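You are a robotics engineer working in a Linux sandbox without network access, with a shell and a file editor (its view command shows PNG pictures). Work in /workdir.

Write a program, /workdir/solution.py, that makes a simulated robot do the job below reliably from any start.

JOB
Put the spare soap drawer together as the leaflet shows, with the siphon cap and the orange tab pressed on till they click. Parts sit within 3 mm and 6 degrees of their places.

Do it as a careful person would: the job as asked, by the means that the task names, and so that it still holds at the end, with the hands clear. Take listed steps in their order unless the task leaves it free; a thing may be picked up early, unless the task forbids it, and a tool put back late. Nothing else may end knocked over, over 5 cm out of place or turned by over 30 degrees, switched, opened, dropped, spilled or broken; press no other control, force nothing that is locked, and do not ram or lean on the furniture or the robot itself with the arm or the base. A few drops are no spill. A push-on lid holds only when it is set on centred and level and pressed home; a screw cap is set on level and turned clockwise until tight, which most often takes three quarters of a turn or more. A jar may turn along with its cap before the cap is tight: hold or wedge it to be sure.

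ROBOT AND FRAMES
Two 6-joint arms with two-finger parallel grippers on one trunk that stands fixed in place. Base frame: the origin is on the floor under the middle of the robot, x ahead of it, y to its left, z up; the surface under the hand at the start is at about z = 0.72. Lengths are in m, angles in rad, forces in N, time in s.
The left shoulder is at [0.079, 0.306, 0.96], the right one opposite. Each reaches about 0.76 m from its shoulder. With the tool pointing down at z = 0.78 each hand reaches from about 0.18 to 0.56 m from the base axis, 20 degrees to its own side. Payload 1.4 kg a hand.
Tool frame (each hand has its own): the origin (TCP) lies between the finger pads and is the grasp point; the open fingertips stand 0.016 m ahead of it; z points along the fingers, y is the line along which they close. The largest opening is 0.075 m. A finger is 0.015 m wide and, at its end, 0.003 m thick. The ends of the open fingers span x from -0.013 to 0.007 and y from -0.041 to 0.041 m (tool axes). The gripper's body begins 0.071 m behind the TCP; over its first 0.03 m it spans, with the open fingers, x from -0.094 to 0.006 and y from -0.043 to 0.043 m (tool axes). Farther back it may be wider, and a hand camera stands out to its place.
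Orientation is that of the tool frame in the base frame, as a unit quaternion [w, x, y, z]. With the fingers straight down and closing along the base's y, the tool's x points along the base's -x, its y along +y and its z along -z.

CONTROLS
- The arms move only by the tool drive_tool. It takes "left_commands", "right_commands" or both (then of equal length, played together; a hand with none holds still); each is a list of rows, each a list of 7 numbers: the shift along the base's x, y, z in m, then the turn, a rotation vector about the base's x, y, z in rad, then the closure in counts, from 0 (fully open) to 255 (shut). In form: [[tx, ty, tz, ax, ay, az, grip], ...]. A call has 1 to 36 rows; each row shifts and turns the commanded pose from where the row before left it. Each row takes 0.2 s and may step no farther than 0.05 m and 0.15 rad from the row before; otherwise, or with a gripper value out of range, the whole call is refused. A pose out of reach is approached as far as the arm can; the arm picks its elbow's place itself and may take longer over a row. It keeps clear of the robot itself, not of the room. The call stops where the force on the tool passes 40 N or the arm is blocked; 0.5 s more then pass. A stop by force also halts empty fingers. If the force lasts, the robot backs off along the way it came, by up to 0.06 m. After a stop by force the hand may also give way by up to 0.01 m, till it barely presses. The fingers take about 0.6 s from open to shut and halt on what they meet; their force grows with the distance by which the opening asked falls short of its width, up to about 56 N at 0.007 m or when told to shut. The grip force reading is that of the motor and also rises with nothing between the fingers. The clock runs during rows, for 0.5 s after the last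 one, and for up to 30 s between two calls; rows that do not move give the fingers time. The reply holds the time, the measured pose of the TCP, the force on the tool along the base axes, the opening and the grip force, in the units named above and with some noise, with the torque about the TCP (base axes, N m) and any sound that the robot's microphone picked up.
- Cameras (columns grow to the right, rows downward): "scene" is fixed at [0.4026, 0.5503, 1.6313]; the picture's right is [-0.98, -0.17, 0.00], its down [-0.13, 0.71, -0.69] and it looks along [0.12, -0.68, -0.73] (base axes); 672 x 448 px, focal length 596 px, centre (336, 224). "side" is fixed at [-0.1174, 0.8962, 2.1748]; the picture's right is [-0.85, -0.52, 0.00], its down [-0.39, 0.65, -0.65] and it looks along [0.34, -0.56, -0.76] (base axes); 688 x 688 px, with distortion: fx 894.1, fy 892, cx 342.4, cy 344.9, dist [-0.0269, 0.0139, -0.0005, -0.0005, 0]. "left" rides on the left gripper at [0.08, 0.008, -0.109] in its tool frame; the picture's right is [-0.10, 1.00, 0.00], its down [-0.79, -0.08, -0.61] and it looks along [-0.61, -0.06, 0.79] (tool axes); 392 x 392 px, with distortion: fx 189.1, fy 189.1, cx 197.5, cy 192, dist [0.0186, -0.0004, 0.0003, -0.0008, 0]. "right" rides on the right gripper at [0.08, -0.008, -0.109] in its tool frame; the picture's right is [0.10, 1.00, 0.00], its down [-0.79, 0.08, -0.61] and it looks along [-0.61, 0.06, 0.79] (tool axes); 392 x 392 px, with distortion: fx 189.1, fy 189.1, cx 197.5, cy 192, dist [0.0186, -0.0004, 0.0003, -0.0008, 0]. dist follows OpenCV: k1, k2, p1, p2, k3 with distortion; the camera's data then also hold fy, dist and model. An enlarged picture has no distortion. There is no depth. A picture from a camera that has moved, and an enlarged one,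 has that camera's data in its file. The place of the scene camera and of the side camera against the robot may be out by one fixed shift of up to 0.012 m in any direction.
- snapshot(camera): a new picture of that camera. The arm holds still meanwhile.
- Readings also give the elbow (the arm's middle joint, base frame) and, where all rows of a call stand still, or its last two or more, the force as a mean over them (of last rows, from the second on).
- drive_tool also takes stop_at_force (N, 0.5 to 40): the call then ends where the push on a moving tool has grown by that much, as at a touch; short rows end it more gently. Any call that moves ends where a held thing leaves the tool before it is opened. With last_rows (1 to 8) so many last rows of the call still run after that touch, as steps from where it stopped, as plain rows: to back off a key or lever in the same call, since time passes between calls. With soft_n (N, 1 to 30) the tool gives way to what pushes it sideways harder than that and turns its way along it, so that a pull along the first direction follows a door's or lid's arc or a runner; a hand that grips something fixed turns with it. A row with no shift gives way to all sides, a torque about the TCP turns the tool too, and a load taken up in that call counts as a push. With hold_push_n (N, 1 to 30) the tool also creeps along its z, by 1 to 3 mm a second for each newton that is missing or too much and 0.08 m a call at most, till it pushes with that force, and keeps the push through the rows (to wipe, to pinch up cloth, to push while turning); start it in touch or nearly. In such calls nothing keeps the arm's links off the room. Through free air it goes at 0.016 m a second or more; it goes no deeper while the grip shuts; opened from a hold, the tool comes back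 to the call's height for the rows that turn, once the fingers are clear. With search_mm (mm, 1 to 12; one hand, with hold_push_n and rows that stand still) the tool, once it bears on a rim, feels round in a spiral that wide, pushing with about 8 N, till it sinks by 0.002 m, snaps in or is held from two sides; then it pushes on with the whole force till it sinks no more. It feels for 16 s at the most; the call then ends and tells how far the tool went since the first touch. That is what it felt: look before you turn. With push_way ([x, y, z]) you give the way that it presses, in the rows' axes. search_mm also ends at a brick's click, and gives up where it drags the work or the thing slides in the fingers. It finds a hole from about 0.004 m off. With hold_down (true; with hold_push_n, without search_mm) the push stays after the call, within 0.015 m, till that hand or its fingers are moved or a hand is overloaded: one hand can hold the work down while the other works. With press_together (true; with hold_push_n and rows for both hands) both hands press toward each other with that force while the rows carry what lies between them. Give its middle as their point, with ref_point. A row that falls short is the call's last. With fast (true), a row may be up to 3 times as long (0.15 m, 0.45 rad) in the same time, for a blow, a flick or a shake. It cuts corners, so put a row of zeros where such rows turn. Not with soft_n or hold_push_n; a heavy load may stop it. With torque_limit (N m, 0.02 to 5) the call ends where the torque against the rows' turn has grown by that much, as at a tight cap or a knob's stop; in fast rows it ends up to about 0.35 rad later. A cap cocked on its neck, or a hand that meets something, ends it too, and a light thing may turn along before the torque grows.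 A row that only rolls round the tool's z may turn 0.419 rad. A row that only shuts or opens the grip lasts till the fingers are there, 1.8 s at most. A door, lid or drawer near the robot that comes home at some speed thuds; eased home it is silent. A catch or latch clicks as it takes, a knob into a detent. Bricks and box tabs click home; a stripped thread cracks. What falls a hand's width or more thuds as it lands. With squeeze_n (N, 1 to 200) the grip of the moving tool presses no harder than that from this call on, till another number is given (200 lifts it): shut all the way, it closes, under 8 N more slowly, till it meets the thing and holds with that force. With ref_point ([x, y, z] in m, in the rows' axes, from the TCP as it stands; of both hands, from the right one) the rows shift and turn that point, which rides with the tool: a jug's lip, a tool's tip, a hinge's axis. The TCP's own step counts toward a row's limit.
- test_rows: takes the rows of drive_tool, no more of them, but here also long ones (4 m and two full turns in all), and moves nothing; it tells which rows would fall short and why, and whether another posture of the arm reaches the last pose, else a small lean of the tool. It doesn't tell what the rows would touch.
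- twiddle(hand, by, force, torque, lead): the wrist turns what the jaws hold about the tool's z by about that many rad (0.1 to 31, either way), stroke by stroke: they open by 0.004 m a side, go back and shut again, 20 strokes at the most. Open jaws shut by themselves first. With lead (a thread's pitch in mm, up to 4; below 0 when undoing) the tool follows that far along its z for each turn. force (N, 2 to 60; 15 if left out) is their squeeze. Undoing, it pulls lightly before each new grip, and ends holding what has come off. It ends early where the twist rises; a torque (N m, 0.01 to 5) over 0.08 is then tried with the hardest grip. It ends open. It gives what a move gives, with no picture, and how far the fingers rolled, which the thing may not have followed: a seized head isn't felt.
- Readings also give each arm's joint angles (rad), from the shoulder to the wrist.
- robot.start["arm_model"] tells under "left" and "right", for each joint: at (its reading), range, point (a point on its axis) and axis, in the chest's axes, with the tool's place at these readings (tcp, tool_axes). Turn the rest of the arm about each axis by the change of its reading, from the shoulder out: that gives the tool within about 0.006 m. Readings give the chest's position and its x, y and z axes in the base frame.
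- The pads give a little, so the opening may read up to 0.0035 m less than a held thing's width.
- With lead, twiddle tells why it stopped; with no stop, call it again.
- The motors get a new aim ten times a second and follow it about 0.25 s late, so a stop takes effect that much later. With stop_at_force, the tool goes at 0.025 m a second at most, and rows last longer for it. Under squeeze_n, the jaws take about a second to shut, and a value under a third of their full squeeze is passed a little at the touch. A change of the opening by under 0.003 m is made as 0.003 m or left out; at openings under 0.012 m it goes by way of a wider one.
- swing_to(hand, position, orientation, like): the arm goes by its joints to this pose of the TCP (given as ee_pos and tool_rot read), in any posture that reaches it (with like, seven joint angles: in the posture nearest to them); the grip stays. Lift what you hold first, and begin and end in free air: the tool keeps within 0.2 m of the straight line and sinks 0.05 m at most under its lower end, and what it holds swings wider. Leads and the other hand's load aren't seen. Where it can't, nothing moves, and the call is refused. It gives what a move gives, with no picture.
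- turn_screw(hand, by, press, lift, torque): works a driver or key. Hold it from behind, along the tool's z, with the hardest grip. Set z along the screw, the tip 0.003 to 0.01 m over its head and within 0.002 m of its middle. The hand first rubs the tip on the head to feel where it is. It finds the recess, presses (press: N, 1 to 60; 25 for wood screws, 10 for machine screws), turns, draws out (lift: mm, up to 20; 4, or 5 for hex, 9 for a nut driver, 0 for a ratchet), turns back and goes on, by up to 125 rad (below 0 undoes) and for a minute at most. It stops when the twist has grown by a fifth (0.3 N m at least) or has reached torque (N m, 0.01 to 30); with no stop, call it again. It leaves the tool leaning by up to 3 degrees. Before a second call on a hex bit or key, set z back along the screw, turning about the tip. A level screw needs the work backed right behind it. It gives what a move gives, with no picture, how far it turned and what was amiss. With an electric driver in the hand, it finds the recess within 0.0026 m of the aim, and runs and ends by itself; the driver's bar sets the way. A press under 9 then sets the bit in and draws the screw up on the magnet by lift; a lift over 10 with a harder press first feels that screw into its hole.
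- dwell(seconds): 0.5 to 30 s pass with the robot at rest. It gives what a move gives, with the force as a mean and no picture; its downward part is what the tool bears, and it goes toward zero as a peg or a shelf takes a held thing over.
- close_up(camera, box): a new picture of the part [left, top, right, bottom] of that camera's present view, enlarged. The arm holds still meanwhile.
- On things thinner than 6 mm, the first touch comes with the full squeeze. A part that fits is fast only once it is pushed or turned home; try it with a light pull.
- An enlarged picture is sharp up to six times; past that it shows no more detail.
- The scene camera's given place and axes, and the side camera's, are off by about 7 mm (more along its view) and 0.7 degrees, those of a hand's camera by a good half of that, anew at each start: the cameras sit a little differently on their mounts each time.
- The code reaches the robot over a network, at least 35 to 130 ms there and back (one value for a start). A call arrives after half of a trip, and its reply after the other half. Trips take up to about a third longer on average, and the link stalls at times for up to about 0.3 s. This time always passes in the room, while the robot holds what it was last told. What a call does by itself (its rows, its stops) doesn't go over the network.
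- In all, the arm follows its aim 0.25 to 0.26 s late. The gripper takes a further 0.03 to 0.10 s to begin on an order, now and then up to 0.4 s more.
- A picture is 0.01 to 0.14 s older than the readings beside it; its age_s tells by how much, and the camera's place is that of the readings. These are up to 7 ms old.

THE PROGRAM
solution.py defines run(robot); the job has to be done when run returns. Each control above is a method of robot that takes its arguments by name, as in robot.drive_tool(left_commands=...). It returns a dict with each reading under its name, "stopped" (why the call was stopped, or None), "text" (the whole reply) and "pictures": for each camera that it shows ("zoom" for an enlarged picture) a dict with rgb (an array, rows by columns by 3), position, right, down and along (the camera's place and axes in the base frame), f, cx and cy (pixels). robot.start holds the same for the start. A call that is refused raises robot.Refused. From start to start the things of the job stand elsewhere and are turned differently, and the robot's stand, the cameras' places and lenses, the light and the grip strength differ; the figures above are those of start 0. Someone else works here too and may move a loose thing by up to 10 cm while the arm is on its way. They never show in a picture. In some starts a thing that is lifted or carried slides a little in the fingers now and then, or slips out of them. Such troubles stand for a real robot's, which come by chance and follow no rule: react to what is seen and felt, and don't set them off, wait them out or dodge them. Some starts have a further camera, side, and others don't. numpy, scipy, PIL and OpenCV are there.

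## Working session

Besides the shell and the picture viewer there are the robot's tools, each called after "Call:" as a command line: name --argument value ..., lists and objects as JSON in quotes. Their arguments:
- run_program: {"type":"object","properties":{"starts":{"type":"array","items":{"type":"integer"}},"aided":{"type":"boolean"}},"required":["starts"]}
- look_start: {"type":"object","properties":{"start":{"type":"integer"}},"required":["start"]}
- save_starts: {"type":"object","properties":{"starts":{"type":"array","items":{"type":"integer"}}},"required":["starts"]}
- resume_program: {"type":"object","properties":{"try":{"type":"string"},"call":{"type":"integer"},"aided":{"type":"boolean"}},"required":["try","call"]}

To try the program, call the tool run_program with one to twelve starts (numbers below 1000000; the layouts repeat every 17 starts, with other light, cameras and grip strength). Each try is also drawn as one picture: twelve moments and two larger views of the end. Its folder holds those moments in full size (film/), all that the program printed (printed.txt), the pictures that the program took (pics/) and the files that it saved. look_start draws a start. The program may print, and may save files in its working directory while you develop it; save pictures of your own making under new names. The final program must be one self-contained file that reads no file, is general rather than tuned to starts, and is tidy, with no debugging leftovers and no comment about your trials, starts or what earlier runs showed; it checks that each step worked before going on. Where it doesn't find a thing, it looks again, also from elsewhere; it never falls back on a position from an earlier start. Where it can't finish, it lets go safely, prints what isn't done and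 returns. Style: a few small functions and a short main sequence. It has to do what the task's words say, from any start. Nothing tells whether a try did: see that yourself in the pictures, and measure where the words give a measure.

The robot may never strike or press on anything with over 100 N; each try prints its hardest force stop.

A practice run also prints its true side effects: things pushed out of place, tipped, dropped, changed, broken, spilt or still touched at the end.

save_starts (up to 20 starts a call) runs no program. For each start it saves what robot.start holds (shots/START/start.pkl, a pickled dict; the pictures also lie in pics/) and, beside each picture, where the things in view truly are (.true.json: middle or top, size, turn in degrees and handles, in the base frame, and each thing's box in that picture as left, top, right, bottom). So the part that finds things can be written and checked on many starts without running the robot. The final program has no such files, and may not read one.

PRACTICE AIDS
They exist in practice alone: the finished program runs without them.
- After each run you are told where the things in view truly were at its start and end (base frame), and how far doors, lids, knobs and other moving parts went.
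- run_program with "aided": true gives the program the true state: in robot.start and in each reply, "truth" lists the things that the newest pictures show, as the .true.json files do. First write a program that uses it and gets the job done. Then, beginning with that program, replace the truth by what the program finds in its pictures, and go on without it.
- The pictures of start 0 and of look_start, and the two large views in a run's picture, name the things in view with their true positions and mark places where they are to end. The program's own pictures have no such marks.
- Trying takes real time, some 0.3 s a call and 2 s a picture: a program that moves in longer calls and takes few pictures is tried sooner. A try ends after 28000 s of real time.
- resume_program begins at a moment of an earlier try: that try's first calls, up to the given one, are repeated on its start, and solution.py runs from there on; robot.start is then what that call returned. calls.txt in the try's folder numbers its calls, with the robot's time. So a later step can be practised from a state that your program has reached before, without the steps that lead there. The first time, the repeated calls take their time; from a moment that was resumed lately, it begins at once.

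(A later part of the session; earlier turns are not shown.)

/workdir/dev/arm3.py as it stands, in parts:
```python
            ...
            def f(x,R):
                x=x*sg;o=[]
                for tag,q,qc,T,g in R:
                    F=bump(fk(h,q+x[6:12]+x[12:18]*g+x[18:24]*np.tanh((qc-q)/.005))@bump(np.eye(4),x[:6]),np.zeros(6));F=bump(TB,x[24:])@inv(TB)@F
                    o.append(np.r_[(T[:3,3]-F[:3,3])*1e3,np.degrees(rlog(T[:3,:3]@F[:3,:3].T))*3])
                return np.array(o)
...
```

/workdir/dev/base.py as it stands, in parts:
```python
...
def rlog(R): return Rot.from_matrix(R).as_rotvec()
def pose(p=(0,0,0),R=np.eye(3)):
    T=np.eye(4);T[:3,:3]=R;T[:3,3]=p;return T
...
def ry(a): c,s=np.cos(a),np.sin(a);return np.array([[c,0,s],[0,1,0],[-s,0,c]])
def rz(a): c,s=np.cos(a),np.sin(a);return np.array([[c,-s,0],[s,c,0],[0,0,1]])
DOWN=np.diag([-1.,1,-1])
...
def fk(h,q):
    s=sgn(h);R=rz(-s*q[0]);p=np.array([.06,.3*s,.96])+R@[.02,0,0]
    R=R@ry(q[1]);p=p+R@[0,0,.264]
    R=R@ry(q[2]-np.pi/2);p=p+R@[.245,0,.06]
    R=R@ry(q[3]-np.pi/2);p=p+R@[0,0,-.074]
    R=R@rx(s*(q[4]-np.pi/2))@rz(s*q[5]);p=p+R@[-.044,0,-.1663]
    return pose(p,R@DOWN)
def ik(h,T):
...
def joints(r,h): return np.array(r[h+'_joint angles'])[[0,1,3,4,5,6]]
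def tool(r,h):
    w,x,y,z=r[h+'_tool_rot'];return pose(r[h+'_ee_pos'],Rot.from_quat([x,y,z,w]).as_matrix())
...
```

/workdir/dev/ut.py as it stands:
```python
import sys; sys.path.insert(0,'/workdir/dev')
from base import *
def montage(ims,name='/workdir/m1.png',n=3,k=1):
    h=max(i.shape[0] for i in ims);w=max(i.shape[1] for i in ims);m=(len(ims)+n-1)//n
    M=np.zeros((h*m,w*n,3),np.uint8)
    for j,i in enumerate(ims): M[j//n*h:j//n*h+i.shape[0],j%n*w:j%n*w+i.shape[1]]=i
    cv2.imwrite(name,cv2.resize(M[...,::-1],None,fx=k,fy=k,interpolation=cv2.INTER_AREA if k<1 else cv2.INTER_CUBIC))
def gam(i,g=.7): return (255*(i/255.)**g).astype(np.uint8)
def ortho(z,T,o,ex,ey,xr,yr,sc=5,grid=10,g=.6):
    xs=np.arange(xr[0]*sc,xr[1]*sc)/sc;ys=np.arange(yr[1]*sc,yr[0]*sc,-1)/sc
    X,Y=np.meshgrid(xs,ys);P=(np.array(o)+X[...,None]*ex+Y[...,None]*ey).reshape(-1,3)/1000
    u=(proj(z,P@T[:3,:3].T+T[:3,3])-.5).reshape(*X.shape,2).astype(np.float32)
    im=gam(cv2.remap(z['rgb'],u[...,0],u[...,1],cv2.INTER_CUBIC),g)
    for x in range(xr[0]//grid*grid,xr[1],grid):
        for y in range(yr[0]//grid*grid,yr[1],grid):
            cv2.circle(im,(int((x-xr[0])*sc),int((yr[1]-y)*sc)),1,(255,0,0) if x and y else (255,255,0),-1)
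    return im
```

View /workdir/m1.png

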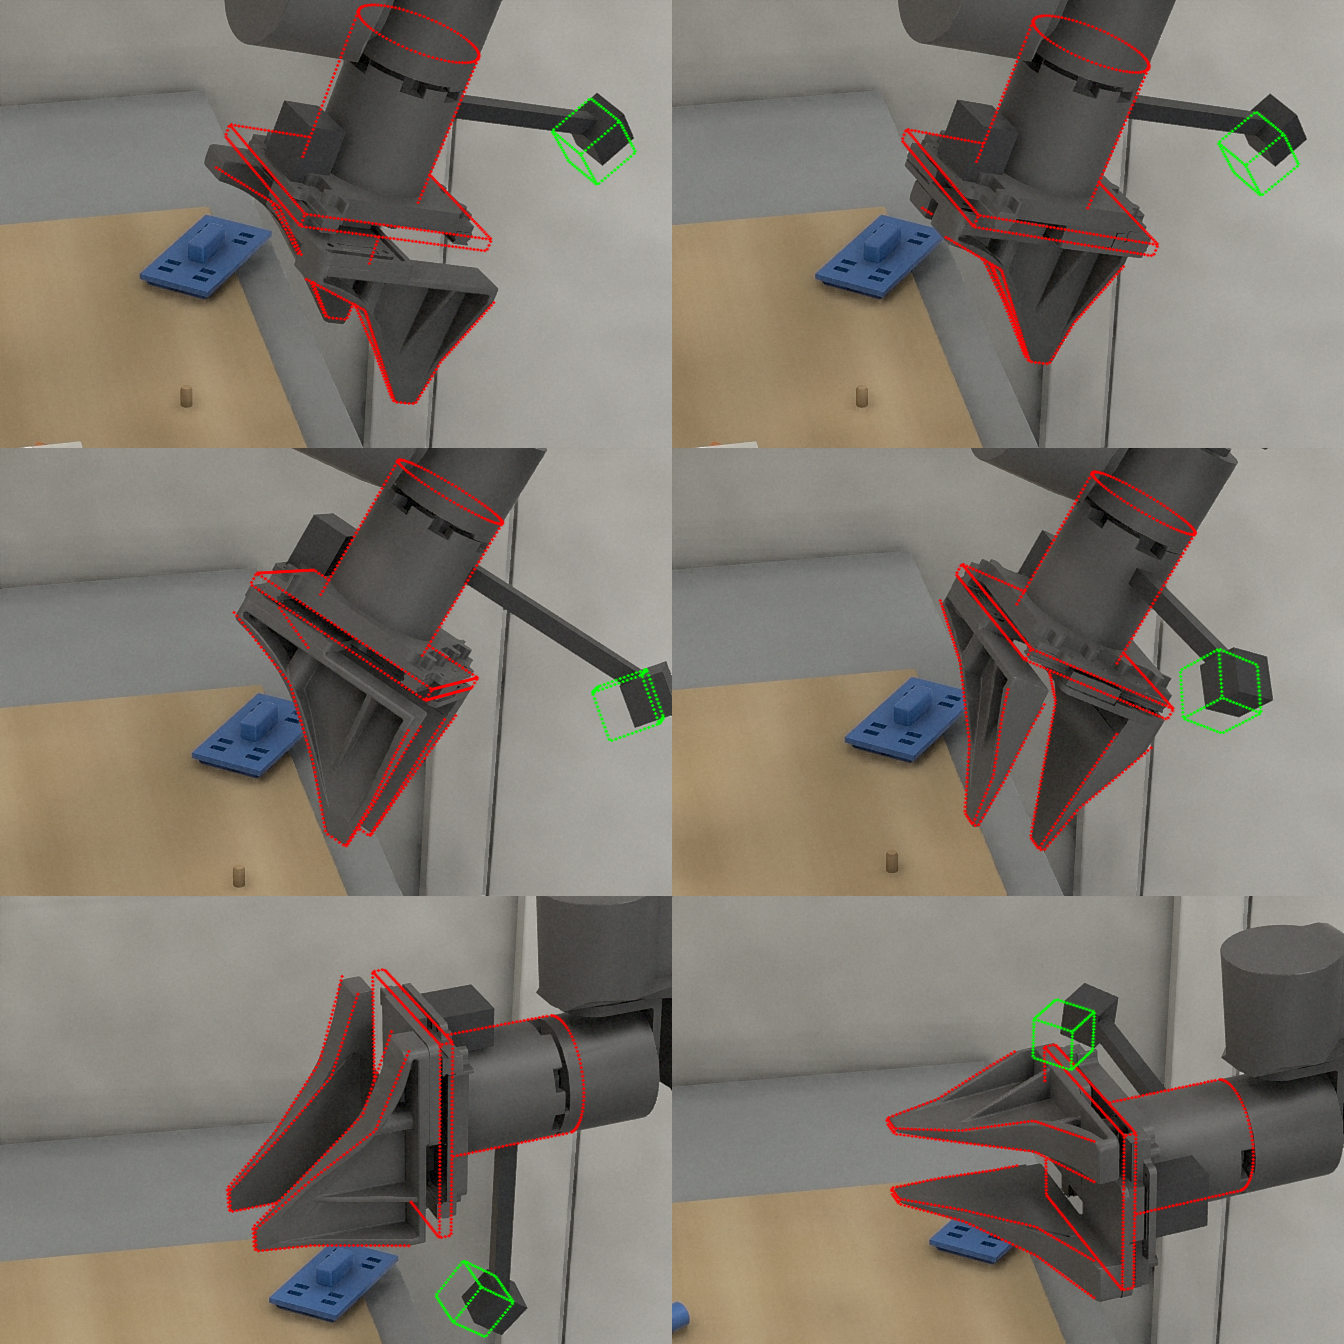

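```bash
cd /workdir/dev; cat exp4.py arm2.py arm3.py; python3 - <<'E'
import sys; sys.path.insert(0,'/workdir/dev')
from base import *
for s in(3,9):
    st=pickle.load(open(f'../shots/{s}/start.pkl','rb'))
    for h in('left','right'): print(s,h,st[h+'_ee_pos'],np.degrees(rlog(tool(st,h)[:3,:3]@DOWN.T)), (fk(h,joints(st,h))[:3,3]-st[h+'_ee_pos'])*1e3)
print(st.keys()); print(st['text'] if 'text' in st else '')
E
```

```text
def run(robot):
    r=robot.start;C={h:tool(r,h) for h in('left','right')};home=dict(C);out=[];rng=np.random.default_rng(1)
    th={t['name']:t for t in r['truth']};g=th['liquid gate'];a=np.radians(g['yaw']);B=np.array(g['centre'])+rz(a)@[.170,-.2205,-.03]
    def go(h,G,still=4):
        q0,q1=ik(h,C[h]),ik(h,G);n=int(np.abs(q1-q0).max()/.07)+1;rows=[]
        for f in np.arange(1,n+1)/n:
            T=fk(h,q0+f*(q1-q0));rows.append(list(np.r_[T[:3,3]-C[h][:3,3],rlog(T[:3,:3]@C[h][:3,:3].T)])+[0]);C[h]=T
        rows+=[[0]*7]*still
        for k in range(0,len(rows),36): r=robot.drive_tool(**{h+'_commands':rows[k:k+36]})
        return r
    def snap(tag,h,r):
        p=robot.snapshot(camera=h)['pictures'][h];out.append((tag,h,p,{k:v for k,v in r.items() if k not in('pictures','text')},ik(h,C[h])))
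    for h in('right','left'):
        n=0
        while n<22:
            R=rz(rng.uniform(-1.7,1.7))@ry(-rng.uniform(0,.9))@rx(rng.uniform(-.2,.2))@DOWN
            look=R@[-.45,0,.89];d=rng.uniform(.1,.2);G=pose(B+[0,0,.04]+rng.uniform(-.05,.05,3)*[1,1,0]-look*d,R)
            if not ok(ik(h,G),.15) or ik(h,G)[2]<.5 or G[2,3]<.85: continue
            q0,q1=ik(h,C[h]),ik(h,G)
            if min(fk(h,q0+f*(q1-q0))[2,3] for f in np.linspace(0,1,20))<.835: continue
            n+=1;snap('rand',h,go(h,G))
        go(h,pose(B+[-.1,.02*sgn(h),.2],rz(a)@ry(-.5)@DOWN))
        q=ik(h,pose(B+[-.05,0,.125],rz(a)@ry(-.6)@DOWN));snap('base',h,go(h,fk(h,q)))
        if h=='right':
          for j in range(6):
            for s in(3,1,-1,-2,-3,-1,0.5,1.5):
                q1=q.copy();q1[j]+=np.radians(s)*(1 if j>2 else .7);snap('j%d %.1f'%(j,s),h,go(h,fk(h,q1)))
        go(h,pose(B+[-.1,.02*sgn(h),.2],rz(a)@ry(-.5)@DOWN));go(h,home[h])
    pickle.dump((B,a,out),open('arm.pkl','wb'))
from ut import *
for s in(3,9):
    M,TB,res=pickle.load(open(f'arm{s}.pkl','rb'))
    for h in('right','left'):
        D=[]
        for tag,hh,q,qc,C,sc,r in res:
            if hh!=h: continue
            T=C@inv(M[h]);qt=ik(h,T);F=fk(h,q)
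            if qt is None: qt=q*np.nan
            if tag=='rand': D.append(np.r_[np.degrees(qt-q),(T[:3,3]-F[:3,3])*1e3,np.degrees(rlog(T[:3,:3]@F[:3,:3].T))])
            if s==3 and h=='right' and tag=='rand' and len(D)<13: print(np.degrees(q).round(0),np.degrees(q-qc).round(1),D[-1].round(1))
        print(s,h,'mean',np.nanmean(D,0).round(1),'sd',np.nanstd(D,0).round(2))
from cad import *
from scipy.optimize import least_squares
def grav(h,q):
    def U(q):
        T=fk(h,q);z2=.264*np.cos(q[1]);z3=z2+.245*np.sin(np.pi/2-q[1]-q[2])+.06*np.cos(np.pi/2-q[1]-q[2])
        return 9.81*(1.3*z2*.5+1.*(z2+z3)/2+.4*z3+.4*xf(T,np.array([-.044,0,-.17]))[2]+.7*xf(T,np.array([-.04,0,-.09]))[2])
    return np.array([-(U(q+1e-4*e)-U(q))/1e-4 for e in np.eye(6)])
for s in(3,9):
    M,TB,res=pickle.load(open(f'arm{s}.pkl','rb'))
    for h in('right','left'):
        R=[(tag,q,qc,C@inv(M[h]),grav(h,q)) for tag,hh,q,qc,C,sc,r in res if hh==h]
        for name,use in(('tool',[1,0,0,0,1]),('off',[0,1,0,0,1]),('off+tool',[1,1,0,0,1]),('off+tool+grav',[1,1,1,0,1]),('all',[1,1,1,1,1])):
            sg=np.concatenate([np.array(a)*max(u,1e-5) for a,u in zip(([.002]*3+[.05]*3,[.05]*6,[.01]*6,[.01]*6,[.001]*3+[.0005,.0005,.01]),use)])
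            def f(x,R):
                x=x*sg;o=[]
                for tag,q,qc,T,g in R:
                    F=bump(fk(h,q+x[6:12]+x[12:18]*g+x[18:24]*np.tanh((qc-q)/.005))@bump(np.eye(4),x[:6]),np.zeros(6));F=bump(TB,x[24:])@inv(TB)@F
                    o.append(np.r_[(T[:3,3]-F[:3,3])*1e3,np.degrees(rlog(T[:3,:3]@F[:3,:3].T))*3])
                return np.array(o)
            RR=[r for r in R if r[0] in('rand','base')]
            x=least_squares(lambda x:np.r_[f(x,RR).ravel()/.4,x],np.zeros(30),loss='soft_l1').x;e=f(x,RR)/[1,1,1,3,3,3];x1=x*sg
            print(s,h,name,(1.48*np.median(np.abs(e),0)).round(2))
        print('   tool',(x1[:3]*1e3).round(1),np.degrees(x1[3:6]).round(1),'off',np.degrees(x1[6:12]).round(1),'g',np.degrees(x1[12:18]).round(2),'bl',np.degrees(x1[18:24]).round(2),'W',(x1[24:27]*1e3).round(1),np.degrees(x1[29]).round(2))
        if h=='right' and s==3:
            b=[r for r in R if r[0]=='base'][0];pr=b
            for r in R:
                if r[0][0]=='j':
                    j=int(r[0][1]);dq=np.degrees(ik(h,r[3])-ik(h,b[3]));print('%s: cmd %.2f read %.2f true %.2f |'%(r[0],np.degrees(r[2]-b[2])[j],np.degrees(r[1]-b[1])[j],dq[j]),((r[3][:3,3]-fk(h,r[1])[:3,3]-b[3][:3,3]+fk(h,b[1])[:3,3])*1e3).round(1))
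3 left [0.3327, 0.2138, 0.9598] [ 0.3438  0.     -0.4584] [ 0.3498 -0.0869 -0.3198]
3 right [0.2769, -0.4372, 0.9567] [-0.1146  0.6875 -0.3438] [-0.3005 -0.0886 -0.179 ]
9 left [0.3499, 0.182, 0.9599] [ 0.3438 -0.1146 -0.6875] [ 0.0819 -0.1984  0.2428]
9 right [0.3093, -0.1231, 0.9837] [-0.2292 -0.1146  0.573 ] [-0.0153 -0.2059 -0.1486]
dict_keys(['stopped', 'text', 'clock', 'left_ee_pos', 'left_tool_rot', 'left_wrist_force', 'left_wrist_torque', 'left_grip_width', 'left_grip_force', 'left_joint angles', 'left_elbow', 'right_ee_pos', 'right_tool_rot', 'right_wrist_force', 'right_wrist_torque', 'right_grip_width', 'right_grip_force', 'right_joint angles', 'right_elbow', 'chest position', 'chest axes', 'pictures', 'arm_model'])
clock: 0.0
left_ee_pos: [0.3499, 0.182, 0.9599]
left_tool_rot: [0.001, 0.006, 1.0, 0.003]
left_wrist_force: [0.0, 0.6, 0.8]
left_wrist_torque: [-0.01, -0.04, 0.01]
left_grip_width: 0.075
left_grip_force: 0.0
left_joint angles: [0.344, 0.316, 0.0, 1.536, 1.288, 1.576, 0.332]
left_elbow: [0.1561, 0.2659, 1.2108]
right_ee_pos: [0.3093, -0.1231, 0.9837]
right_tool_rot: [0.001, -0.005, 1.0, -0.002]
right_wrist_force: [-0.5, 0.7, -0.3]
right_wrist_torque: [-0.02, 0.0, 0.01]
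right_grip_width: 0.075
right_grip_force: 0.0
right_joint angles: [0.545, 0.272, 0.0, 1.501, 1.37, 1.574, 0.534]
right_elbow: [0.1379, -0.253, 1.2141]
chest position: [0.0001, -0.0002, 0.9601]
chest axes: [[1.0, -0.0004, 0.0], [0.0004, 1.0, 0.0], [0.0, 0.0, 1.0]]
```

```bash
cd /workdir/dev; python3 - <<'E'
import sys; sys.path.insert(0,'/workdir/dev')
from base import *
for s in(3,9):
    B,a,out=pickle.load(open(f'../runs/006_start{s}/arm.pkl','rb'))
    for h in('right','left'):
        R=[(joints(r,h),qc) for tag,hh,p,r,qc in out if hh==h and tag=='rand']
        Q=np.array([r[0] for r in R]);C=np.array([r[1] for r in R]);S=np.sign(np.diff(Q,axis=0));L=np.degrees(C-Q)[1:]
        big=np.abs(np.diff(Q,axis=0))>.03
        print(s,h,' | '.join('%.2f(%.2f) %.2f(%.2f)'%tuple(f(L[(S[:,j]==k)&big[:,j],j]) for k in(-1,1) for f in(np.median,np.std)) for j in range(6)))
        if h=='right':
            i=np.argsort(Q[1:,2])
            print(np.c_[np.degrees(Q[1:,1:3]),S[:,1:4],L[:,1:4]][i].round(1))
print(np.array([out[0][3]['chest position']]),out[0][3]['chest axes'],out[10][3]['chest position'],out[10][3]['chest axes'])
E
python3 arm3.py | tail -70
```

```text
3 right 0.33(0.11) 1.04(0.16) | -1.21(0.33) 1.63(0.31) | -1.45(0.55) 0.39(0.28) | -0.86(0.20) 0.29(0.53) | -0.84(0.17) 0.92(0.27) | 0.44(0.15) 1.59(0.19)
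[[ 55.1  45.7   1.   -1.    1.    1.4  -0.6   0.1]
 [ 51.8  46.6  -1.    1.    1.   -1.9   1.   -0.5]
 [ 50.   47.4   1.   -1.    1.    1.6  -1.    0.1]
 [ 49.1  50.2  -1.    1.    1.   -1.5   0.3   0.3]
 [ 46.   60.4   1.   -1.    1.    2.1  -2.4   1.5]
 [ 46.7  62.9   1.   -1.    1.    2.2  -2.    0.8]
 [ 44.1  67.4  -1.    1.   -1.   -1.6   0.6  -1. ]
 [ 36.5  74.4   1.   -1.    1.    1.4  -1.    0.5]
 [ 40.8  76.5   1.   -1.   -1.    1.6  -1.   -0.6]
 [ 36.1  77.    1.   -1.    1.    1.7  -1.5   0.3]
 [ 37.2  77.2   1.    1.   -1.    1.1   0.6  -1.2]
 [ 29.8  79.7   1.   -1.    1.    1.6  -1.4   0.6]
 [ 36.1  85.5  -1.    1.   -1.   -0.3   0.4  -0.9]
 [ 36.8  87.7  -1.    1.   -1.   -1.1   0.1  -0.8]
 [ 29.   95.7   1.   -1.    1.    1.8  -1.8   1. ]
 [ 24.7  95.9  -1.    1.    1.   -1.3   0.7  -0.2]
 [ 24.   96.3   1.   -1.    1.    1.3  -1.    0.2]
 [ 27.2  96.3  -1.    1.   -1.   -0.9   0.   -0.8]
 [ 23.5 100.7  -1.    1.   -1.   -1.3   0.9  -1.2]
 [ 24.4 105.7  -1.    1.   -1.   -1.    0.2  -0.6]
 [ 12.2 116.3  -1.    1.   -1.   -0.9   0.5  -0.9]]
3 left -0.34(0.16) 0.38(0.10) | -1.77(0.22) 1.24(0.37) | -0.79(0.56) 0.67(0.18) | -0.64(0.20) 0.63(0.33) | -0.71(0.17) 0.82(0.22) | -0.77(0.12) 0.61(0.13)
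9 right 0.98(0.49) 1.97(0.64) | -2.47(0.85) -1.01(1.65) | 4.67(3.31) 2.89(2.02) | -2.73(2.28) -4.53(2.69) | -0.35(0.72) 2.99(1.08) | 5.13(2.23) 6.24(2.22)
[[ 57.   37.    1.   -1.    1.   -1.4   5.2  -4.2]
 [ 55.8  39.4   1.   -1.    1.   -1.5   5.8  -5.7]
 [ 58.2  42.4   1.   -1.    1.   -2.    6.9  -6.5]
 [ 56.3  42.8   1.   -1.    1.   -1.7   6.2  -6.2]
 [ 57.1  44.6   1.    1.   -1.    1.1   2.3  -2.7]
 [ 50.7  46.8   1.   -1.    1.   -2.    6.7  -6.4]
 [ 49.8  48.8   1.   -1.   -1.   -0.6   4.1  -6.2]
 [ 47.3  49.1   1.   -1.    1.   -0.4   3.3  -3.5]
 [ 48.1  53.3   1.    1.   -1.    3.2  -1.2   0.8]
 [ 46.6  53.4  -1.    1.    1.   -3.9   5.7  -4.9]
 [ 49.7  63.3  -1.    1.   -1.   -1.    0.3  -0.8]
 [ 44.9  69.7   1.   -1.    1.    2.6  -2.1   1.4]
 [ 38.5  72.9  -1.    1.   -1.   -2.7   3.9  -5.1]
 [ 39.   72.9  -1.    1.    1.   -3.    4.3  -3.7]
 [ 36.7  76.5   1.   -1.    1.    1.   -0.6   0.7]
 [ 39.7  76.9   1.   -1.   -1.    2.3  -1.4  -0.6]
 [ 37.6  79.2  -1.    1.   -1.   -0.8   0.9  -1.7]
 [ 36.2  80.8  -1.    1.   -1.   -2.2   2.9  -3.6]
 [ 30.9  85.5  -1.    1.   -1.   -2.7   4.5  -5.9]
 [ 24.5 100.7  -1.    1.   -1.   -1.7   0.8  -0.8]
 [ 28.8 103.3  -1.    1.   -1.   -1.7   3.5  -5.8]]
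9 left -0.19(0.53) 0.32(1.20) | -5.85(2.83) -1.76(4.47) | 0.10(8.09) 4.44(4.77) | -2.49(3.13) -0.09(4.65) | -0.86(1.51) 0.60(1.97) | 1.41(1.53) 0.84(2.24)
[[ 0.0001 -0.0002  0.9601]] [[1.0, 0.0, 0.0], [0.0, 1.0, 0.0], [0.0, 0.0, 1.0]] [0.0001, -0.0002, 0.9601] [[1.0, 0.0, 0.0], [0.0, 1.0, 0.0], [0.0, 0.0, 1.0]]
3 right off+tool [0.57 0.58 0.93 0.17 0.18 0.18]
3 right off+tool+grav [0.59 0.57 0.92 0.11 0.15 0.19]
3 right all [0.46 0.57 0.89 0.18 0.15 0.17]
   tool [-1.1 -1.   0.2] [-0.3  0.2 -0.1] off [ 1.1 -1.9  2.  -1.5  1.4 -1.8] g [-0.    0.08 -0.1   0.05  1.33 -0.06] bl [-0.3  -0.02 -0.03 -0.04  0.07 -0.11] W [ 0.   0.2 -1.5] -0.33
j0 3.0: cmd 2.10 read 1.60 true 1.21 | [ 1.9 -3.  -0.5]
j0 1.0: cmd 0.70 read 0.92 true 0.84 | [ 0.6 -0.5 -0.1]
j0 -1.0: cmd -0.70 read -0.69 true -0.83 | [ 0.9 -0.9 -0.3]
j0 -2.0: cmd -1.40 read -1.49 true -1.55 | [ 0.1 -0.4 -0.9]
j0 -3.0: cmd -2.10 read -2.01 true -1.84 | [ 0.   0.8 -0.7]
j0 -1.0: cmd -0.70 read -1.49 true -1.96 | [ 2.3 -3.4 -0.7]
j0 0.5: cmd 0.35 read -0.17 true -0.56 | [ 2.6 -2.4  0.2]
j0 1.5: cmd 1.05 read 0.40 true 0.01 | [ 2.6 -2.8  0.2]
j1 3.0: cmd 2.10 read 1.95 true 2.11 | [ 1.1 -0.5  0.2]
j1 1.0: cmd 0.70 read 1.95 true 2.09 | [ 1.1 -0.6  0.2]
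j1 -1.0: cmd -0.70 read 1.83 true 2.10 | [ 0.3  0.1 -0.8]
j1 -2.0: cmd -1.40 read 1.15 true 1.35 | [ 0.2  0.1 -0.7]
j1 -3.0: cmd -2.10 read 0.52 true 0.73 | [ 0.4 -0.2 -0.9]
j1 -1.0: cmd -0.70 read 0.52 true 0.63 | [ 0.1 -0.  -1. ]
j1 0.5: cmd 0.35 read 0.63 true 0.70 | [ 0.9 -0.5  0. ]
j1 1.5: cmd 1.05 read 0.63 true 0.78 | [ 1.1 -0.7  0. ]
j2 3.0: cmd 2.10 read 2.29 true 1.99 | [0.4 0.1 0.2]
j2 1.0: cmd 0.70 read 2.18 true 1.93 | [-0.  -0.2 -0.4]
j2 -1.0: cmd -0.70 read 0.69 true 0.66 | [-0.2 -0.2 -0.5]
j2 -2.0: cmd -1.40 read 0.29 true 0.08 | [ 0.6 -0.9 -0.3]
j2 -3.0: cmd -2.10 read -0.92 true -0.83 | [ 0.2 -0.6 -0.5]
j2 -1.0: cmd -0.70 read -0.40 true -0.40 | [ 0.6 -0.4 -0. ]
j2 0.5: cmd 0.35 read 0.46 true 0.26 | [ 0.3 -0.7 -0.5]
j2 1.5: cmd 1.05 read 0.80 true 0.66 | [ 0.5 -0.6 -0.3]
j3 3.0: cmd 3.00 read 2.12 true 2.41 | [ 0.9 -0.6 -0.2]
j3 1.0: cmd 1.00 read 2.01 true 2.40 | [ 0.5 -0.9 -0.6]
j3 -1.0: cmd -1.00 read 0.11 true 0.23 | [ 0.6 -0.7 -0.3]
j3 -2.0: cmd -2.00 read -1.72 true -1.79 | [ 0.2 -0.9 -0.4]
j3 -3.0: cmd -3.00 read -1.89 true -2.13 | [ 0.3 -0.9 -0.4]
j3 -1.0: cmd -1.00 read -1.89 true -2.15 | [ 0.4 -0.6 -0.3]
j3 0.5: cmd 0.50 read -0.40 true -0.33 | [ 0.6 -0.4 -0.3]
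j3 1.5: cmd 1.50 read 0.52 true 0.69 | [ 0.7 -0.6 -0.3]
j4 3.0: cmd 3.00 read 2.81 true 2.68 | [ 0.3 -0.7 -0.3]
j4 1.0: cmd 1.00 read 2.58 true 2.66 | [ 0.6 -1.  -0.2]
j4 -1.0: cmd -1.00 read 0.40 true 0.51 | [ 0.5 -1.1 -0.3]
j4 -2.0: cmd -2.00 read -0.52 true -0.46 | [ 0.5 -1.  -0.4]
j4 -3.0: cmd -3.00 read -1.55 true -1.64 | [ 0.9 -1.1 -0.6]
j4 -1.0: cmd -1.00 read -1.15 true -1.13 | [ 0.5 -0.9 -0.5]
j4 0.5: cmd 0.50 read 0.29 true 0.26 | [ 0.4 -0.8 -0.4]
j4 1.5: cmd 1.50 read 1.38 true 1.35 | [ 0.4 -1.  -0.3]
j5 3.0: cmd 3.00 read 1.83 true 1.77 | [ 0.5 -1.  -0.4]
j5 1.0: cmd 1.00 read 1.03 true 0.98 | [ 0.5 -1.  -0.3]
j5 -1.0: cmd -1.00 read -1.09 true -1.09 | [ 0.6 -1.  -0.3]
j5 -2.0: cmd -2.00 read -1.89 true -1.91 | [ 0.6 -0.9 -0.3]
j5 -3.0: cmd -3.00 read -2.81 true -2.76 | [ 0.6 -0.9 -0.2]
j5 -1.0: cmd -1.00 read -1.78 true -1.89 | [ 0.6 -0.9 -0.3]
j5 0.5: cmd 0.50 read -0.46 true -0.64 | [ 0.5 -1.1 -0.3]
j5 1.5: cmd 1.50 read 0.69 true 0.67 | [ 0.5 -0.9 -0.3]
3 left tool [0.72 0.98 0.89 0.16 0.13 0.17]
3 left off [0.69 1.01 0.52 0.21 0.28 0.2 ]
3 left off+tool [0.78 1.09 0.65 0.17 0.15 0.19]
3 left off+tool+grav [0.74 0.85 0.62 0.15 0.12 0.18]
3 left all [0.33 0.33 0.48 0.07 0.1  0.1 ]
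   tool [-0.1  0.2  0. ] [-0.3  0.2 -0.5] off [-0.2 -0.2  0.7  0.4  0.2  0.1] g [ 0.    0.02 -0.09  0.13 -0.29 -0.01] bl [-0.19 -0.07  0.03  0.01 -0.12 -0.06] W [ 1.1 -0.6 -0. ] 0.13
9 right tool [0.76 0.48 0.95 0.23 0.29 0.16]
9 right off [0.82 1.05 0.88 0.12 0.13 0.16]
9 right off+tool [0.59 0.76 1.04 0.15 0.14 0.17]
9 right off+tool+grav [0.51 0.59 0.84 0.13 0.12 0.17]
9 right all [0.54 0.68 0.76 0.13 0.13 0.13]
   tool [-1.2 -0.3  1.1] [ 0.1  0.1 -0.2] off [ 0.1 -0.5  0.1 -1.6  0.  -0.7] g [ 0.   -0.01  0.15 -0.36  0.26 -0.02] bl [ 0.01  0.07 -0.02 -0.09  0.03  0.12] W [-4.2 -0.9 -0.6] 0.16
9 left tool [0.95 1.5  1.04 0.25 0.15 0.14]
9 left off [0.73 1.57 0.95 0.19 0.14 0.21]
9 left off+tool [0.67 1.12 0.89 0.19 0.19 0.18]
9 left off+tool+grav [0.61 1.17 0.9  0.19 0.21 0.18]
9 left all [0.65 0.57 0.65 0.18 0.19 0.11]
   tool [-0.4 -0.6 -0.6] [-0.3 -0.1 -0.8] off [-0.3  0.3 -0.3  0.4  0.3  2.1] g [ 0.   -0.02  0.12 -0.13  0.11  0.03] bl [-0.17  0.    0.05  0.04 -0.01 -0.04] W [ 1.9 -0.6 -0.1] 0.13
```

```bash
cd /workdir/dev; python3 - <<'E'
import sys; sys.path.insert(0,'/workdir/dev')
from base import *
for s,h in((3,'right'),(9,'right'),(9,'left')):
    B,a,out=pickle.load(open(f'../runs/006_start{s}/arm.pkl','rb'))
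    print(s,h)
    for tag,hh,p,r,qc in out:
        if hh==h and tag in('rand','base'):
            q=joints(r,h);C=fk(h,qc);T=fk(h,q)
            print(r['clock'],np.degrees(qc).round(0),np.degrees(qc-q).round(1),((C[:3,3]-T[:3,3])*1e3).round(0),np.degrees(rlog(C[:3,:3]@T[:3,:3].T)).round(1),r['stopped'],r[h+'_joint angles'][2])
E
ls ../runs/006_start9; cat ../runs/006_start9/printed.txt | head
```

```text
3 right
6.6 [ 52.  52.  51.  67. 115.  90.] [ 0.7  1.7 -1.6 -0.3  1.4  1.8] [ 3.  7. -5.] [ 0.1 -1.4 -1.2] None 0.0
11.9 [34. 43. 68. 54. 86. 16.] [ 0.2 -1.6  0.6 -1.  -0.8  0.5] [ 0.  6. 10.] [ 1.8 -1.  -0. ] None 0.0
15.3 [ 49.  23. 106.  26. 110.  51.] [ 1.4 -1.   0.2 -0.6  1.2  1.7] [-3.  9.  7.] [ 1.2 -1.7 -0.6] None 0.0
20.3 [ 29.  11. 117.  24.  87. -21.] [ 0.4 -0.9  0.5 -0.9 -0.7  0.4] [-1.  5.  4.] [ 1.3 -0.7  0.4] None 0.0
24.2 [36. 25. 95. 34. 92. 27.] [ 0.9  1.3 -1.   0.2  0.5  1.3] [-1.  7. -4.] [-0.2  0.4 -0.5] None 0.0
29.4 [ 38.  48.  58.  67.  95. -47.] [ 1.   2.1 -2.4  1.5  0.4  0.5] [-3.  7. -6.] [-1.   0.7  0.5] None 0.0
36.5 [ 50.  36.  88.  38. 108.  62.] [ 1.4 -1.1  0.1 -0.8  1.2  1.6] [-2. 10.  9.] [ 1.2 -2.  -0.5] None 0.0
43.5 [ 19.  23.  97.  39.  79. -50.] [ 0.4 -1.3  0.7 -0.2 -0.9  0.6] [-3.  5.  6.] [ 1.2 -0.4  0.1] None 0.0
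49.9 [42. 52. 46. 77. 92. 49.] [ 1.   1.6 -1.   0.1  0.6  1.6] [-3.  7. -9.] [-0.8  0.2 -0.6] None 0.0
54.8 [ 30.  48.  51.  78.  81. -18.] [ 0.1 -1.5  0.3  0.3 -1.1  0.1] [-3.  2. 10.] [ 1.4 -0.3  0. ] None 0.0
58.6 [ 55.  26.  96.  40. 112.  30.] [ 1.  -0.9  0.  -0.8  0.7  1.2] [-2.  8.  6.] [ 1.4 -1.5 -0.2] None 0.0
61.6 [32. 38. 73. 58. 93. -2.] [ 0.4  1.4 -1.   0.5 -0.8  0.6] [-2.  6. -6.] [0.3 1.2 0. ] None 0.0
65.5 [ 44.  36.  86.  43. 103.  46.] [ 1.  -0.3  0.4 -0.9  0.9  1.4] [-2.  6.  1.] [ 0.4 -1.2 -0.5] None 0.0
69.3 [ 36.  22. 102.  34.  92.   1.] [ 0.4 -1.3  0.9 -1.2 -0.7  0.6] [-2.  6.  5.] [ 1.7 -0.8  0.1] None 0.0
72.5 [ 48.  31.  94.  36. 114.  36.] [ 1.1  1.8 -1.8  1.   0.9  1.7] [-2.  8. -4.] [-0.5 -0.  -0.6] None 0.0
77.6 [ 36.  31.  78.  57.  90. -33.] [ 0.3  1.6 -1.4  0.6 -0.8  0.4] [-0.  6. -5.] [0.3 1.1 0.1] None 0.0
84.2 [ 54.  38.  76.  59. 114.  71.] [ 1.1  1.7 -1.5  0.3  1.1  1.3] [-1.  8. -5.] [-0.5 -0.8 -0.3] None 0.0
91.3 [ 25.  38.  78.  54.  78. -38.] [ 0.3  1.1  0.6 -1.2 -1.2  0.3] [ -2.   5. -10.] [0.8 1.  0.3] None 0.0
96.3 [ 41.  42.  75.  44. 109.  32.] [ 1.   1.6 -1.  -0.6  1.   1.6] [ 0.  9. -7.] [-0.  -0.8 -0.7] None 0.0
99.7 [ 52.  49.  61.  53. 116.  71.] [ 1.   2.2 -2.   0.8  1.1  1.7] [-2.  7. -9.] [-0.6 -0.3 -0.8] None 0.0
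103.4 [ 45.  57.  45.  66. 107.  29.] [ 0.3  1.4 -0.6  0.1 -0.6  0.4] [-3.  4. -9.] [0.  1.  0.1] None 0.0
107.2 [ 24.  50.  48.  74.  84. -17.] [ 0.3 -1.9  1.  -0.5 -1.   0.4] [-2.  5. 11.] [ 1.5 -0.8  0.1] None 0.0
113.8 [ 41.  40.  82.  29. 110.  33.] [ 0.4  1.3  0.4 -0.8  0.9  0.5] [ -2.   1. -12.] [-0.9  0.2 -0.4] None 0.0
9 right
3.8 [ 45.  34.  90.  31. 109.  47.] [ 0.3  1.3  0.7 -1.   0.7  0.4] [ -1.  -1. -13.] [-0.9  0.3 -0.3] None 0.0
8.9 [ 28.  23. 101.  28.  87. -22.] [-0.3 -1.7  0.8 -0.8 -0.6 -0.5] [ 2. -0.  9.] [ 1.1 -1.4  0.4] None 0.0
12.8 [35. 38. 76. 41. 91. 25.] [ 0.2  1.  -0.6  0.7  0.5  0.5] [-1.  1. -6.] [-0.7  0.7 -0.5] None 0.0
15.2 [ 47.  47.  68.  46. 107.  59.] [ 1.8  2.6 -2.1  1.4  3.   5.2] [ -5.   9. -12.] [-1.2 -0.4 -4. ] None 0.0
22.3 [ 20.  36.  77.  46.  79. -49.] [ 0.7 -3.   4.3 -3.7 -0.3  3.9] [-7.  7.  5.] [ 2.1 -1.1 -2.8] None 0.0
27.5 [ 51.  37.  80.  45. 111.  26.] [ 1.9 -0.8  0.9 -1.7  3.1  5. ] [-4. 11.  4.] [ 1.5 -3.2 -3.5] None 0.0
31.0 [31. 56. 42. 71. 93. -3.] [ 1.3 -1.4  5.2 -4.2  0.8  4. ] [ -6.  11. -11.] [ 0.2 -0.5 -2.7] None 0.0
34.9 [ 41.  49.  64.  52. 102.  44.] [ 2.1 -1.   0.3 -0.8  2.9  5.3] [-3. 14.  7.] [ 0.5 -2.8 -3.7] None 0.0
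38.8 [35. 34. 84. 40. 92. -1.] [ 1.3 -2.2  2.9 -3.6  1.3  4. ] [-3. 10.  5.] [ 1.8 -2.3 -2.9] None 0.0
42.0 [ 45.  42.  76.  42. 113.  32.] [ 2.   2.3 -1.4 -0.6  3.   4.8] [-2. 14. -9.] [ 0.1 -1.9 -3.2] None 0.0
46.9 [ 34.  47.  52.  67.  90. -34.] [ 1.  -0.4  3.3 -3.5  0.2  3.6] [ -4.   9. -11.] [ 0.8 -0.1 -2.6] None 0.0
52.8 [ 51.  51.  52.  68. 113.  67.] [ 2.5  3.2 -1.2  0.8  3.4  8.8] [ -8.  13. -19.] [-0.8 -1.8 -6.2] None 0.0
59.7 [ 24.  55.  49.  66.  78. -38.] [ 1.  -1.7  6.2 -6.2 -0.5  6.6] [ -6.  13. -13.] [ 1.6  0.4 -5.3] None 0.0
64.5 [ 39.  58.  47.  56. 109.  29.] [ 2.2  1.1  2.3 -2.7  3.5  7.5] [ -7.  15. -18.] [ 0.2 -1.8 -5.7] None 0.0
68.8 [ 29.  43.  59.  65.  89. -24.] [ 1.4 -3.9  5.7 -4.9  0.4  6.5] [-8. 12.  5.] [ 2.3 -2.1 -5.1] None 0.0
71.3 [ 29.  49.  53.  62.  81. -41.] [ 1.  -0.6  4.1 -6.2 -0.4  6.3] [  0.  15. -12.] [ 2.5 -0.7 -4.9] None 0.0
75.6 [ 25.  27. 107.  10.  83. -19.] [ 1.4 -1.7  3.5 -5.8  1.4  7.7] [-3. 12.  4.] [ 4.1 -1.5 -5.7] None 0.0
80.0 [ 21.  56.  49.  63.  72. -35.] [ 0.8 -2.   6.9 -6.5 -0.7  7. ] [ -6.  12. -12.] [ 1.6  1.1 -5.6] None 0.0
83.8 [ 23.  28.  90.  39.  81. -33.] [ 2.  -2.7  4.5 -5.9  1.4  7.6] [-5. 15.  2.] [ 2.2 -2.2 -5.5] None 0.0
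87.3 [ 19.  49.  53.  70.  72. -52.] [ 0.9 -2.   6.7 -6.4 -1.2  6.9] [ -6.  13. -13.] [ 1.8  0.9 -5.4] None 0.0
90.0 [ 29.  36.  77.  49.  88. -39.] [ 1.8 -2.7  3.9 -5.1  1.   7.2] [-5. 15.  5.] [ 2.7 -2.6 -5.4] None 0.0
93.0 [ 30.  54.  45.  65.  87. -33.] [ 1.7 -1.5  5.8 -5.7 -0.1  7.2] [ -8.  18. -13.] [ 2.2  0.1 -5.3] None 0.0
100.3 [ 39.  56.  53.  44. 112.  37.] [ 1.9  1.6  0.9 -2.3  3.6  6.4] [ -3.  13. -15.] [ 0.9 -1.9 -5.1] None 0.0
9 left
191.4 [ 20.  45.  70.  49.  76. -62.] [-0.1  1.2 -0.6 -0.6 -0.6 -0.9] [ 4. -2. -6.] [-0.5 -0.1 -0.9] None 0.0
193.9 [  7.  54.  51.  65.  59. -77.] [-0.1  1.5 -1.4  1.  -0.9 -0.7] [-0. -2. -6.] [-0.7  0.9 -0.7] None 0.0
196.3 [ 18.  56.  50.  64.  76. -75.] [ 0.   1.5 -0.9 -0.2  0.5  0.7] [ 2.  0. -8.] [0.5 0.4 0.7] None 0.0
199.8 [ 22.  55.  49.  63.  86. -38.] [ 0.3  0.9 -0.3 -0.9  0.6  0.6] [ 3. -3. -6.] [ 0.3 -0.4  0.4] None 0.0
202.7 [ 28.  46.  62.  59.  84. -11.] [ 0.2 -1.7  0.5 -0.4 -0.5  0.8] [ 0. -4. 12.] [-1.3 -1.1  0.6] None 0.0
206.7 [ 37.  25. 110.   9. 103.  16.] [ 0.3 -1.6  0.6 -0.7  0.8  0.7] [ 1. -2. 10.] [-0.8 -1.6  0.6] None 0.0
212.4 [ 11.  64.  36.  66.  59. -66.] [-0.   1.6 -1.4  0.8 -0.8 -0.4] [-1. -2. -7.] [-0.5  0.9 -0.5] None 0.0
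219.7 [ 41.  42.  79.  43. 120.  47.] [ 0.4 -1.7  0.5 -0.1  1.   0.9] [ 1. -2. 12.] [-0.6 -1.8  0.6] None 0.0
224.4 [ 26.  44.  70.  49.  85. -13.] [-0.2  0.1 -0.3  0.2 -0.5 -0.7] [1. 1. 0.] [-0.2  0.1 -0.7] None 0.0
226.6 [22. 43. 61. 60. 79.  0.] [-0.1 -0.6 -0.5  0.2 -0.5  0.7] [ 1. -2.  7.] [-0.9 -0.4  0.6] None 0.0
230.3 [ 19.  44.  71.  44.  75. -41.] [-0.4 -0.2  0.8 -1.  -0.9 -0.9] [ 1.  1. -2.] [-0.7 -0.4 -0.7] None 0.0
233.8 [ 26.  64.  31.  72.  84. -30.] [ 0.2  1.   0.1 -0.1  0.4  0.8] [-2. -0. -9.] [0.6 0.9 0.6] None 0.0
238.6 [25. 63. 38. 66. 88. 35.] [ 0.1 -0.1  1.  -0.9  0.5  0.5] [ 1.  0. -4.] [ 0.3 -0.2  0.6] None 0.0
241.7 [ 46.  33.  87.  45. 114.  72.] [ 3.5 -5.9  7.8 -3.9  4.9  6.5] [-18.  -4.  11.] [-0.7 -5.4  3.5] None 0.0
251.2 [  4.  57.  50.  68.  53. -73.] [-1.1 -8.9 19.3 -9.8 -4.4  1.4] [-21.  -1.  -5.] [-4.3  1.8  1.9] None 0.0
254.6 [ 19.  36.  81.  46.  71. -34.] [ 0.3 -8.4 12.3 -8.2 -1.4  4.4] [-19.  -3.  11.] [-3.3 -2.1  3.4] None 0.0
258.3 [ 27.  11. 123.  13.  87.  -4.] [ 1.5 -7.2  9.4 -7.   1.1  4.7] [-21.  -2.   7.] [-3.3 -3.5  3. ] None 0.0
262.8 [  9.  39.  76.  49.  65. -61.] [-0.7 -4.5  9.2 -5.1 -3.8  2.2] [-20.  -3.  -5.] [-4.   1.2  1.6] None 0.0
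270.0 [ 42.  35.  86.  36. 103.  52.] [ 3.  -7.1 10.  -6.3  4.3  5.4] [-19.  -4.  12.] [-1.3 -4.7  3.6] None 0.0
273.9 [29. 46. 66. 55. 95.  5.] [  1.   -9.1  17.9 -11.4  -0.3   2.9] [-21.  -1.  -6.] [-2.2 -2.   1.8] None 0.0
277.8 [ 18.  32.  91.  28.  75. -42.] [-0.3 -7.4 10.6 -7.1 -3.2  2.5] [-19.  -2.  12.] [-4.7 -2.   1.1] None 0.0
280.5 [ 18.  41.  71.  50.  79. -49.] [-0.3 -6.  11.9 -7.1 -2.2  2.4] [-19.   1.  -6.] [-2.9  0.   1.9] None 0.0
288.3 [ 33.  45.  75.  30. 107.  26.] [  1.8  -6.6  14.5 -11.2   3.    3. ] [-17.  -1.  -6.] [-1.1 -4.1  2.2] None 0.0
arm.pkl
calls.txt
film
film.png
pics
printed.txt
solution.py
```

```bash
cd /workdir; cat > dev/exp6.py <<'E'
def run(robot):
    r=robot.start;C={h:tool(r,h) for h in('left','right')};out=[];rng=np.random.default_rng(1)
    th={t['name']:t for t in r['truth']};g=th['liquid gate'];a=np.radians(g['yaw']);B=np.array(g['centre'])+rz(a)@[.170,-.2205,-.03]
    def play(h,Q,**kw):
        rows=[]
        for q in Q:
            T=fk(h,q);rows.append(list(np.r_[T[:3,3]-C[h][:3,3],rlog(T[:3,:3]@C[h][:3,:3].T)])+[0]);C[h]=T
        for k in range(0,len(rows),36):
            r=robot.drive_tool(**{h+'_commands':rows[k:k+36]},**kw)
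            if not r['text'].startswith('clock'): print('TEXT',r['text'].split('clock')[0][:300])
        return r
    def line(q0,q1,step=.06):
        n=int(np.abs(q1-q0).max()/step)+1;return [q0+f*(q1-q0) for f in np.arange(1,n+1)/n]
    def go(h,q1,still=2): return play(h,line(ik(h,C[h]),q1)+[q1]*still)
    def rec(tag,h,r,pic=False):
        p=robot.snapshot(camera=h)['pictures'][h] if pic else None;out.append((tag,h,p,{k:v for k,v in r.items() if k not in('pictures',)},ik(h,C[h])))
    go('left',np.array([-1.3,.1,1.9,1.0,1.57,0]))
    h='right';D=np.radians(1)
    go(h,ik(h,pose(B+[-.1,-.02,.2],rz(a)@ry(-.5)@DOWN)))
    q=ik(h,pose(B+[-.03,0,.125],rz(a)@ry(-.7)@DOWN));rec('base',h,go(h,q),True)
    for k in list(range(0,36))+list(range(36,-12,-1)): rec('ramp',h,play(h,[q+k*.15*D*np.array([1,-1,1,1,1,1])]*2),k%2==0)
    s=np.array([1,1,-1,1,1,1.])
    for k in range(12):
        t=q+max(0,k-5)*.1*D*s;b=t-s*D*np.array([2,4,3.5,3,3,3]);rec('re%d'%k,h,play(h,line(ik(h,C[h]),b,.03)+[b]+line(b,t,.007)+[t]*2),True)
    A=D*np.array([1.,2.2,1.8,1.5,1.5,1.5])
    for name,per in(('dA',1),('dB',2)):
      for k in range(10):
        t=q+max(0,k-4)*.1*D*s;go(h,t+rng.normal(0,2*D,6)*[1,.3,.3,1,1,1],0)
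        rec(name+'%d'%k,h,play(h,[t+A*(1-i/33)*(-1)**(i//per) for i in range(34)]+[t]*2),True)
    for k in range(4): rec('dwell',h,robot.dwell(seconds=5),True)
    r=play(h,line(ik(h,C[h]),q+[0,-.15,0,0,0,0],.03),stop_at_force=.5);print(r['stopped']);print(r['text'][:400])
    pickle.dump((B,a,out),open('arm.pkl','wb'))
E
cat dev/base.py dev/exp6.py > solution.py
```

```text
(no output)
```

Call:
run_program --starts '[3,9]' --aided true

```text
start 3: the program crashed; ended at 146 s after 156 calls; force stops 0; side effects: none; picture: runs/008_start3/film.png
truly, at the start (base frame, m): liquid gate middle [0.339, 0.218, 0.759], turned 3.0 degrees; powder sieve middle [0.275, 0.325, 0.76], turned -174.0 degrees; softener cup middle [0.429, -0.156, 0.757], turned 32.0 degrees; softener grid middle [0.323, -0.337, 0.736], turned 96.0 degrees; drawer front panel middle [0.471, 0.258, 0.763], turned 78.0 degrees; siphon cap middle [0.44, -0.368, 0.737], turned 20.0 degrees; release tab middle [0.33, -0.089, 0.736], turned 159.0 degrees; soap drawer board middle [0.46, 0.004, 0.732], turned -87.0 degrees; soap drawer body middle [0.52, 0.007, 0.758], turned -87.0 degrees
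truly, at the end (base frame, m): liquid gate middle [0.339, 0.218, 0.759], turned 3.0 degrees; powder sieve middle [0.275, 0.325, 0.76], turned -174.0 degrees; softener cup middle [0.429, -0.156, 0.757], turned 32.0 degrees; softener grid middle [0.323, -0.337, 0.736], turned 96.0 degrees; drawer front panel middle [0.471, 0.258, 0.763], turned 78.0 degrees; siphon cap middle [0.44, -0.368, 0.737], turned 20.0 degrees; release tab middle [0.33, -0.089, 0.736], turned 159.0 degrees; soap drawer body middle [0.52, 0.007, 0.758], turned -87.0 degrees; soap drawer board middle [0.46, 0.004, 0.732], turned -87.0 degrees; soap drawer leaflet middle [0.788, 0.143, 0.853], turned -85.0 degrees
Traceback (most recent call last):
  File "solution.py", line 79, in run
    rec(name+'%d'%k,h,play(h,[t+A*(1-i/33)*(-1)**(i//per) for i in range(34)]+[t]*2),True)
                      ~~~~^^^^^^^^^^^^^^^^^^^^^^^^^^^^^^^^^^^^^^^^^^^^^^^^^^^^^^^^^^
  File "solution.py", line 59, in play
    r=robot.drive_tool(**{h+'_commands':rows[k:k+36]},**kw)
Refused: row 2 steps farther than a row can; nothing moved

start 9: the program crashed; ended at 146 s after 156 calls; force stops 0; side effects: none; picture: runs/008_start9/film.png
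truly, at the start (base frame, m): liquid gate middle [0.415, 0.258, 0.759], turned -3.0 degrees; powder sieve middle [0.448, 0.173, 0.76], turned -42.0 degrees; softener cup middle [0.551, -0.233, 0.757], turned 119.0 degrees; softener grid middle [0.431, -0.285, 0.74], turned 100.0 degrees; drawer front panel middle [0.542, 0.272, 0.763], turned 69.0 degrees; siphon cap middle [0.537, 0.137, 0.737], turned -109.0 degrees; release tab middle [0.399, -0.014, 0.736], turned 179.0 degrees; soap drawer board middle [0.512, 0.032, 0.732], turned -93.0 degrees; soap drawer body middle [0.572, 0.029, 0.758], turned -93.0 degrees
truly, at the end (base frame, m): liquid gate middle [0.415, 0.258, 0.759], turned -3.0 degrees; powder sieve middle [0.448, 0.173, 0.76], turned -42.0 degrees; softener cup middle [0.551, -0.233, 0.757], turned 119.0 degrees; drawer front panel middle [0.542, 0.272, 0.763], turned 69.0 degrees; siphon cap middle [0.537, 0.137, 0.737], turned -109.0 degrees; release tab middle [0.399, -0.014, 0.736], turned 179.0 degrees; soap drawer body middle [0.572, 0.029, 0.758], turned -93.0 degrees; soap drawer board middle [0.512, 0.032, 0.732], turned -93.0 degrees; soap drawer leaflet middle [0.85, 0.002, 0.853], turned -84.0 degrees
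Traceback (most recent call last):
  File "solution.py", line 79, in run
    rec(name+'%d'%k,h,play(h,[t+A*(1-i/33)*(-1)**(i//per) for i in range(34)]+[t]*2),True)
                      ~~~~^^^^^^^^^^^^^^^^^^^^^^^^^^^^^^^^^^^^^^^^^^^^^^^^^^^^^^^^^^
  File "solution.py", line 59, in play
    r=robot.drive_tool(**{h+'_commands':rows[k:k+36]},**kw)
Refused: row 2 steps farther than a row can; nothing moved
```

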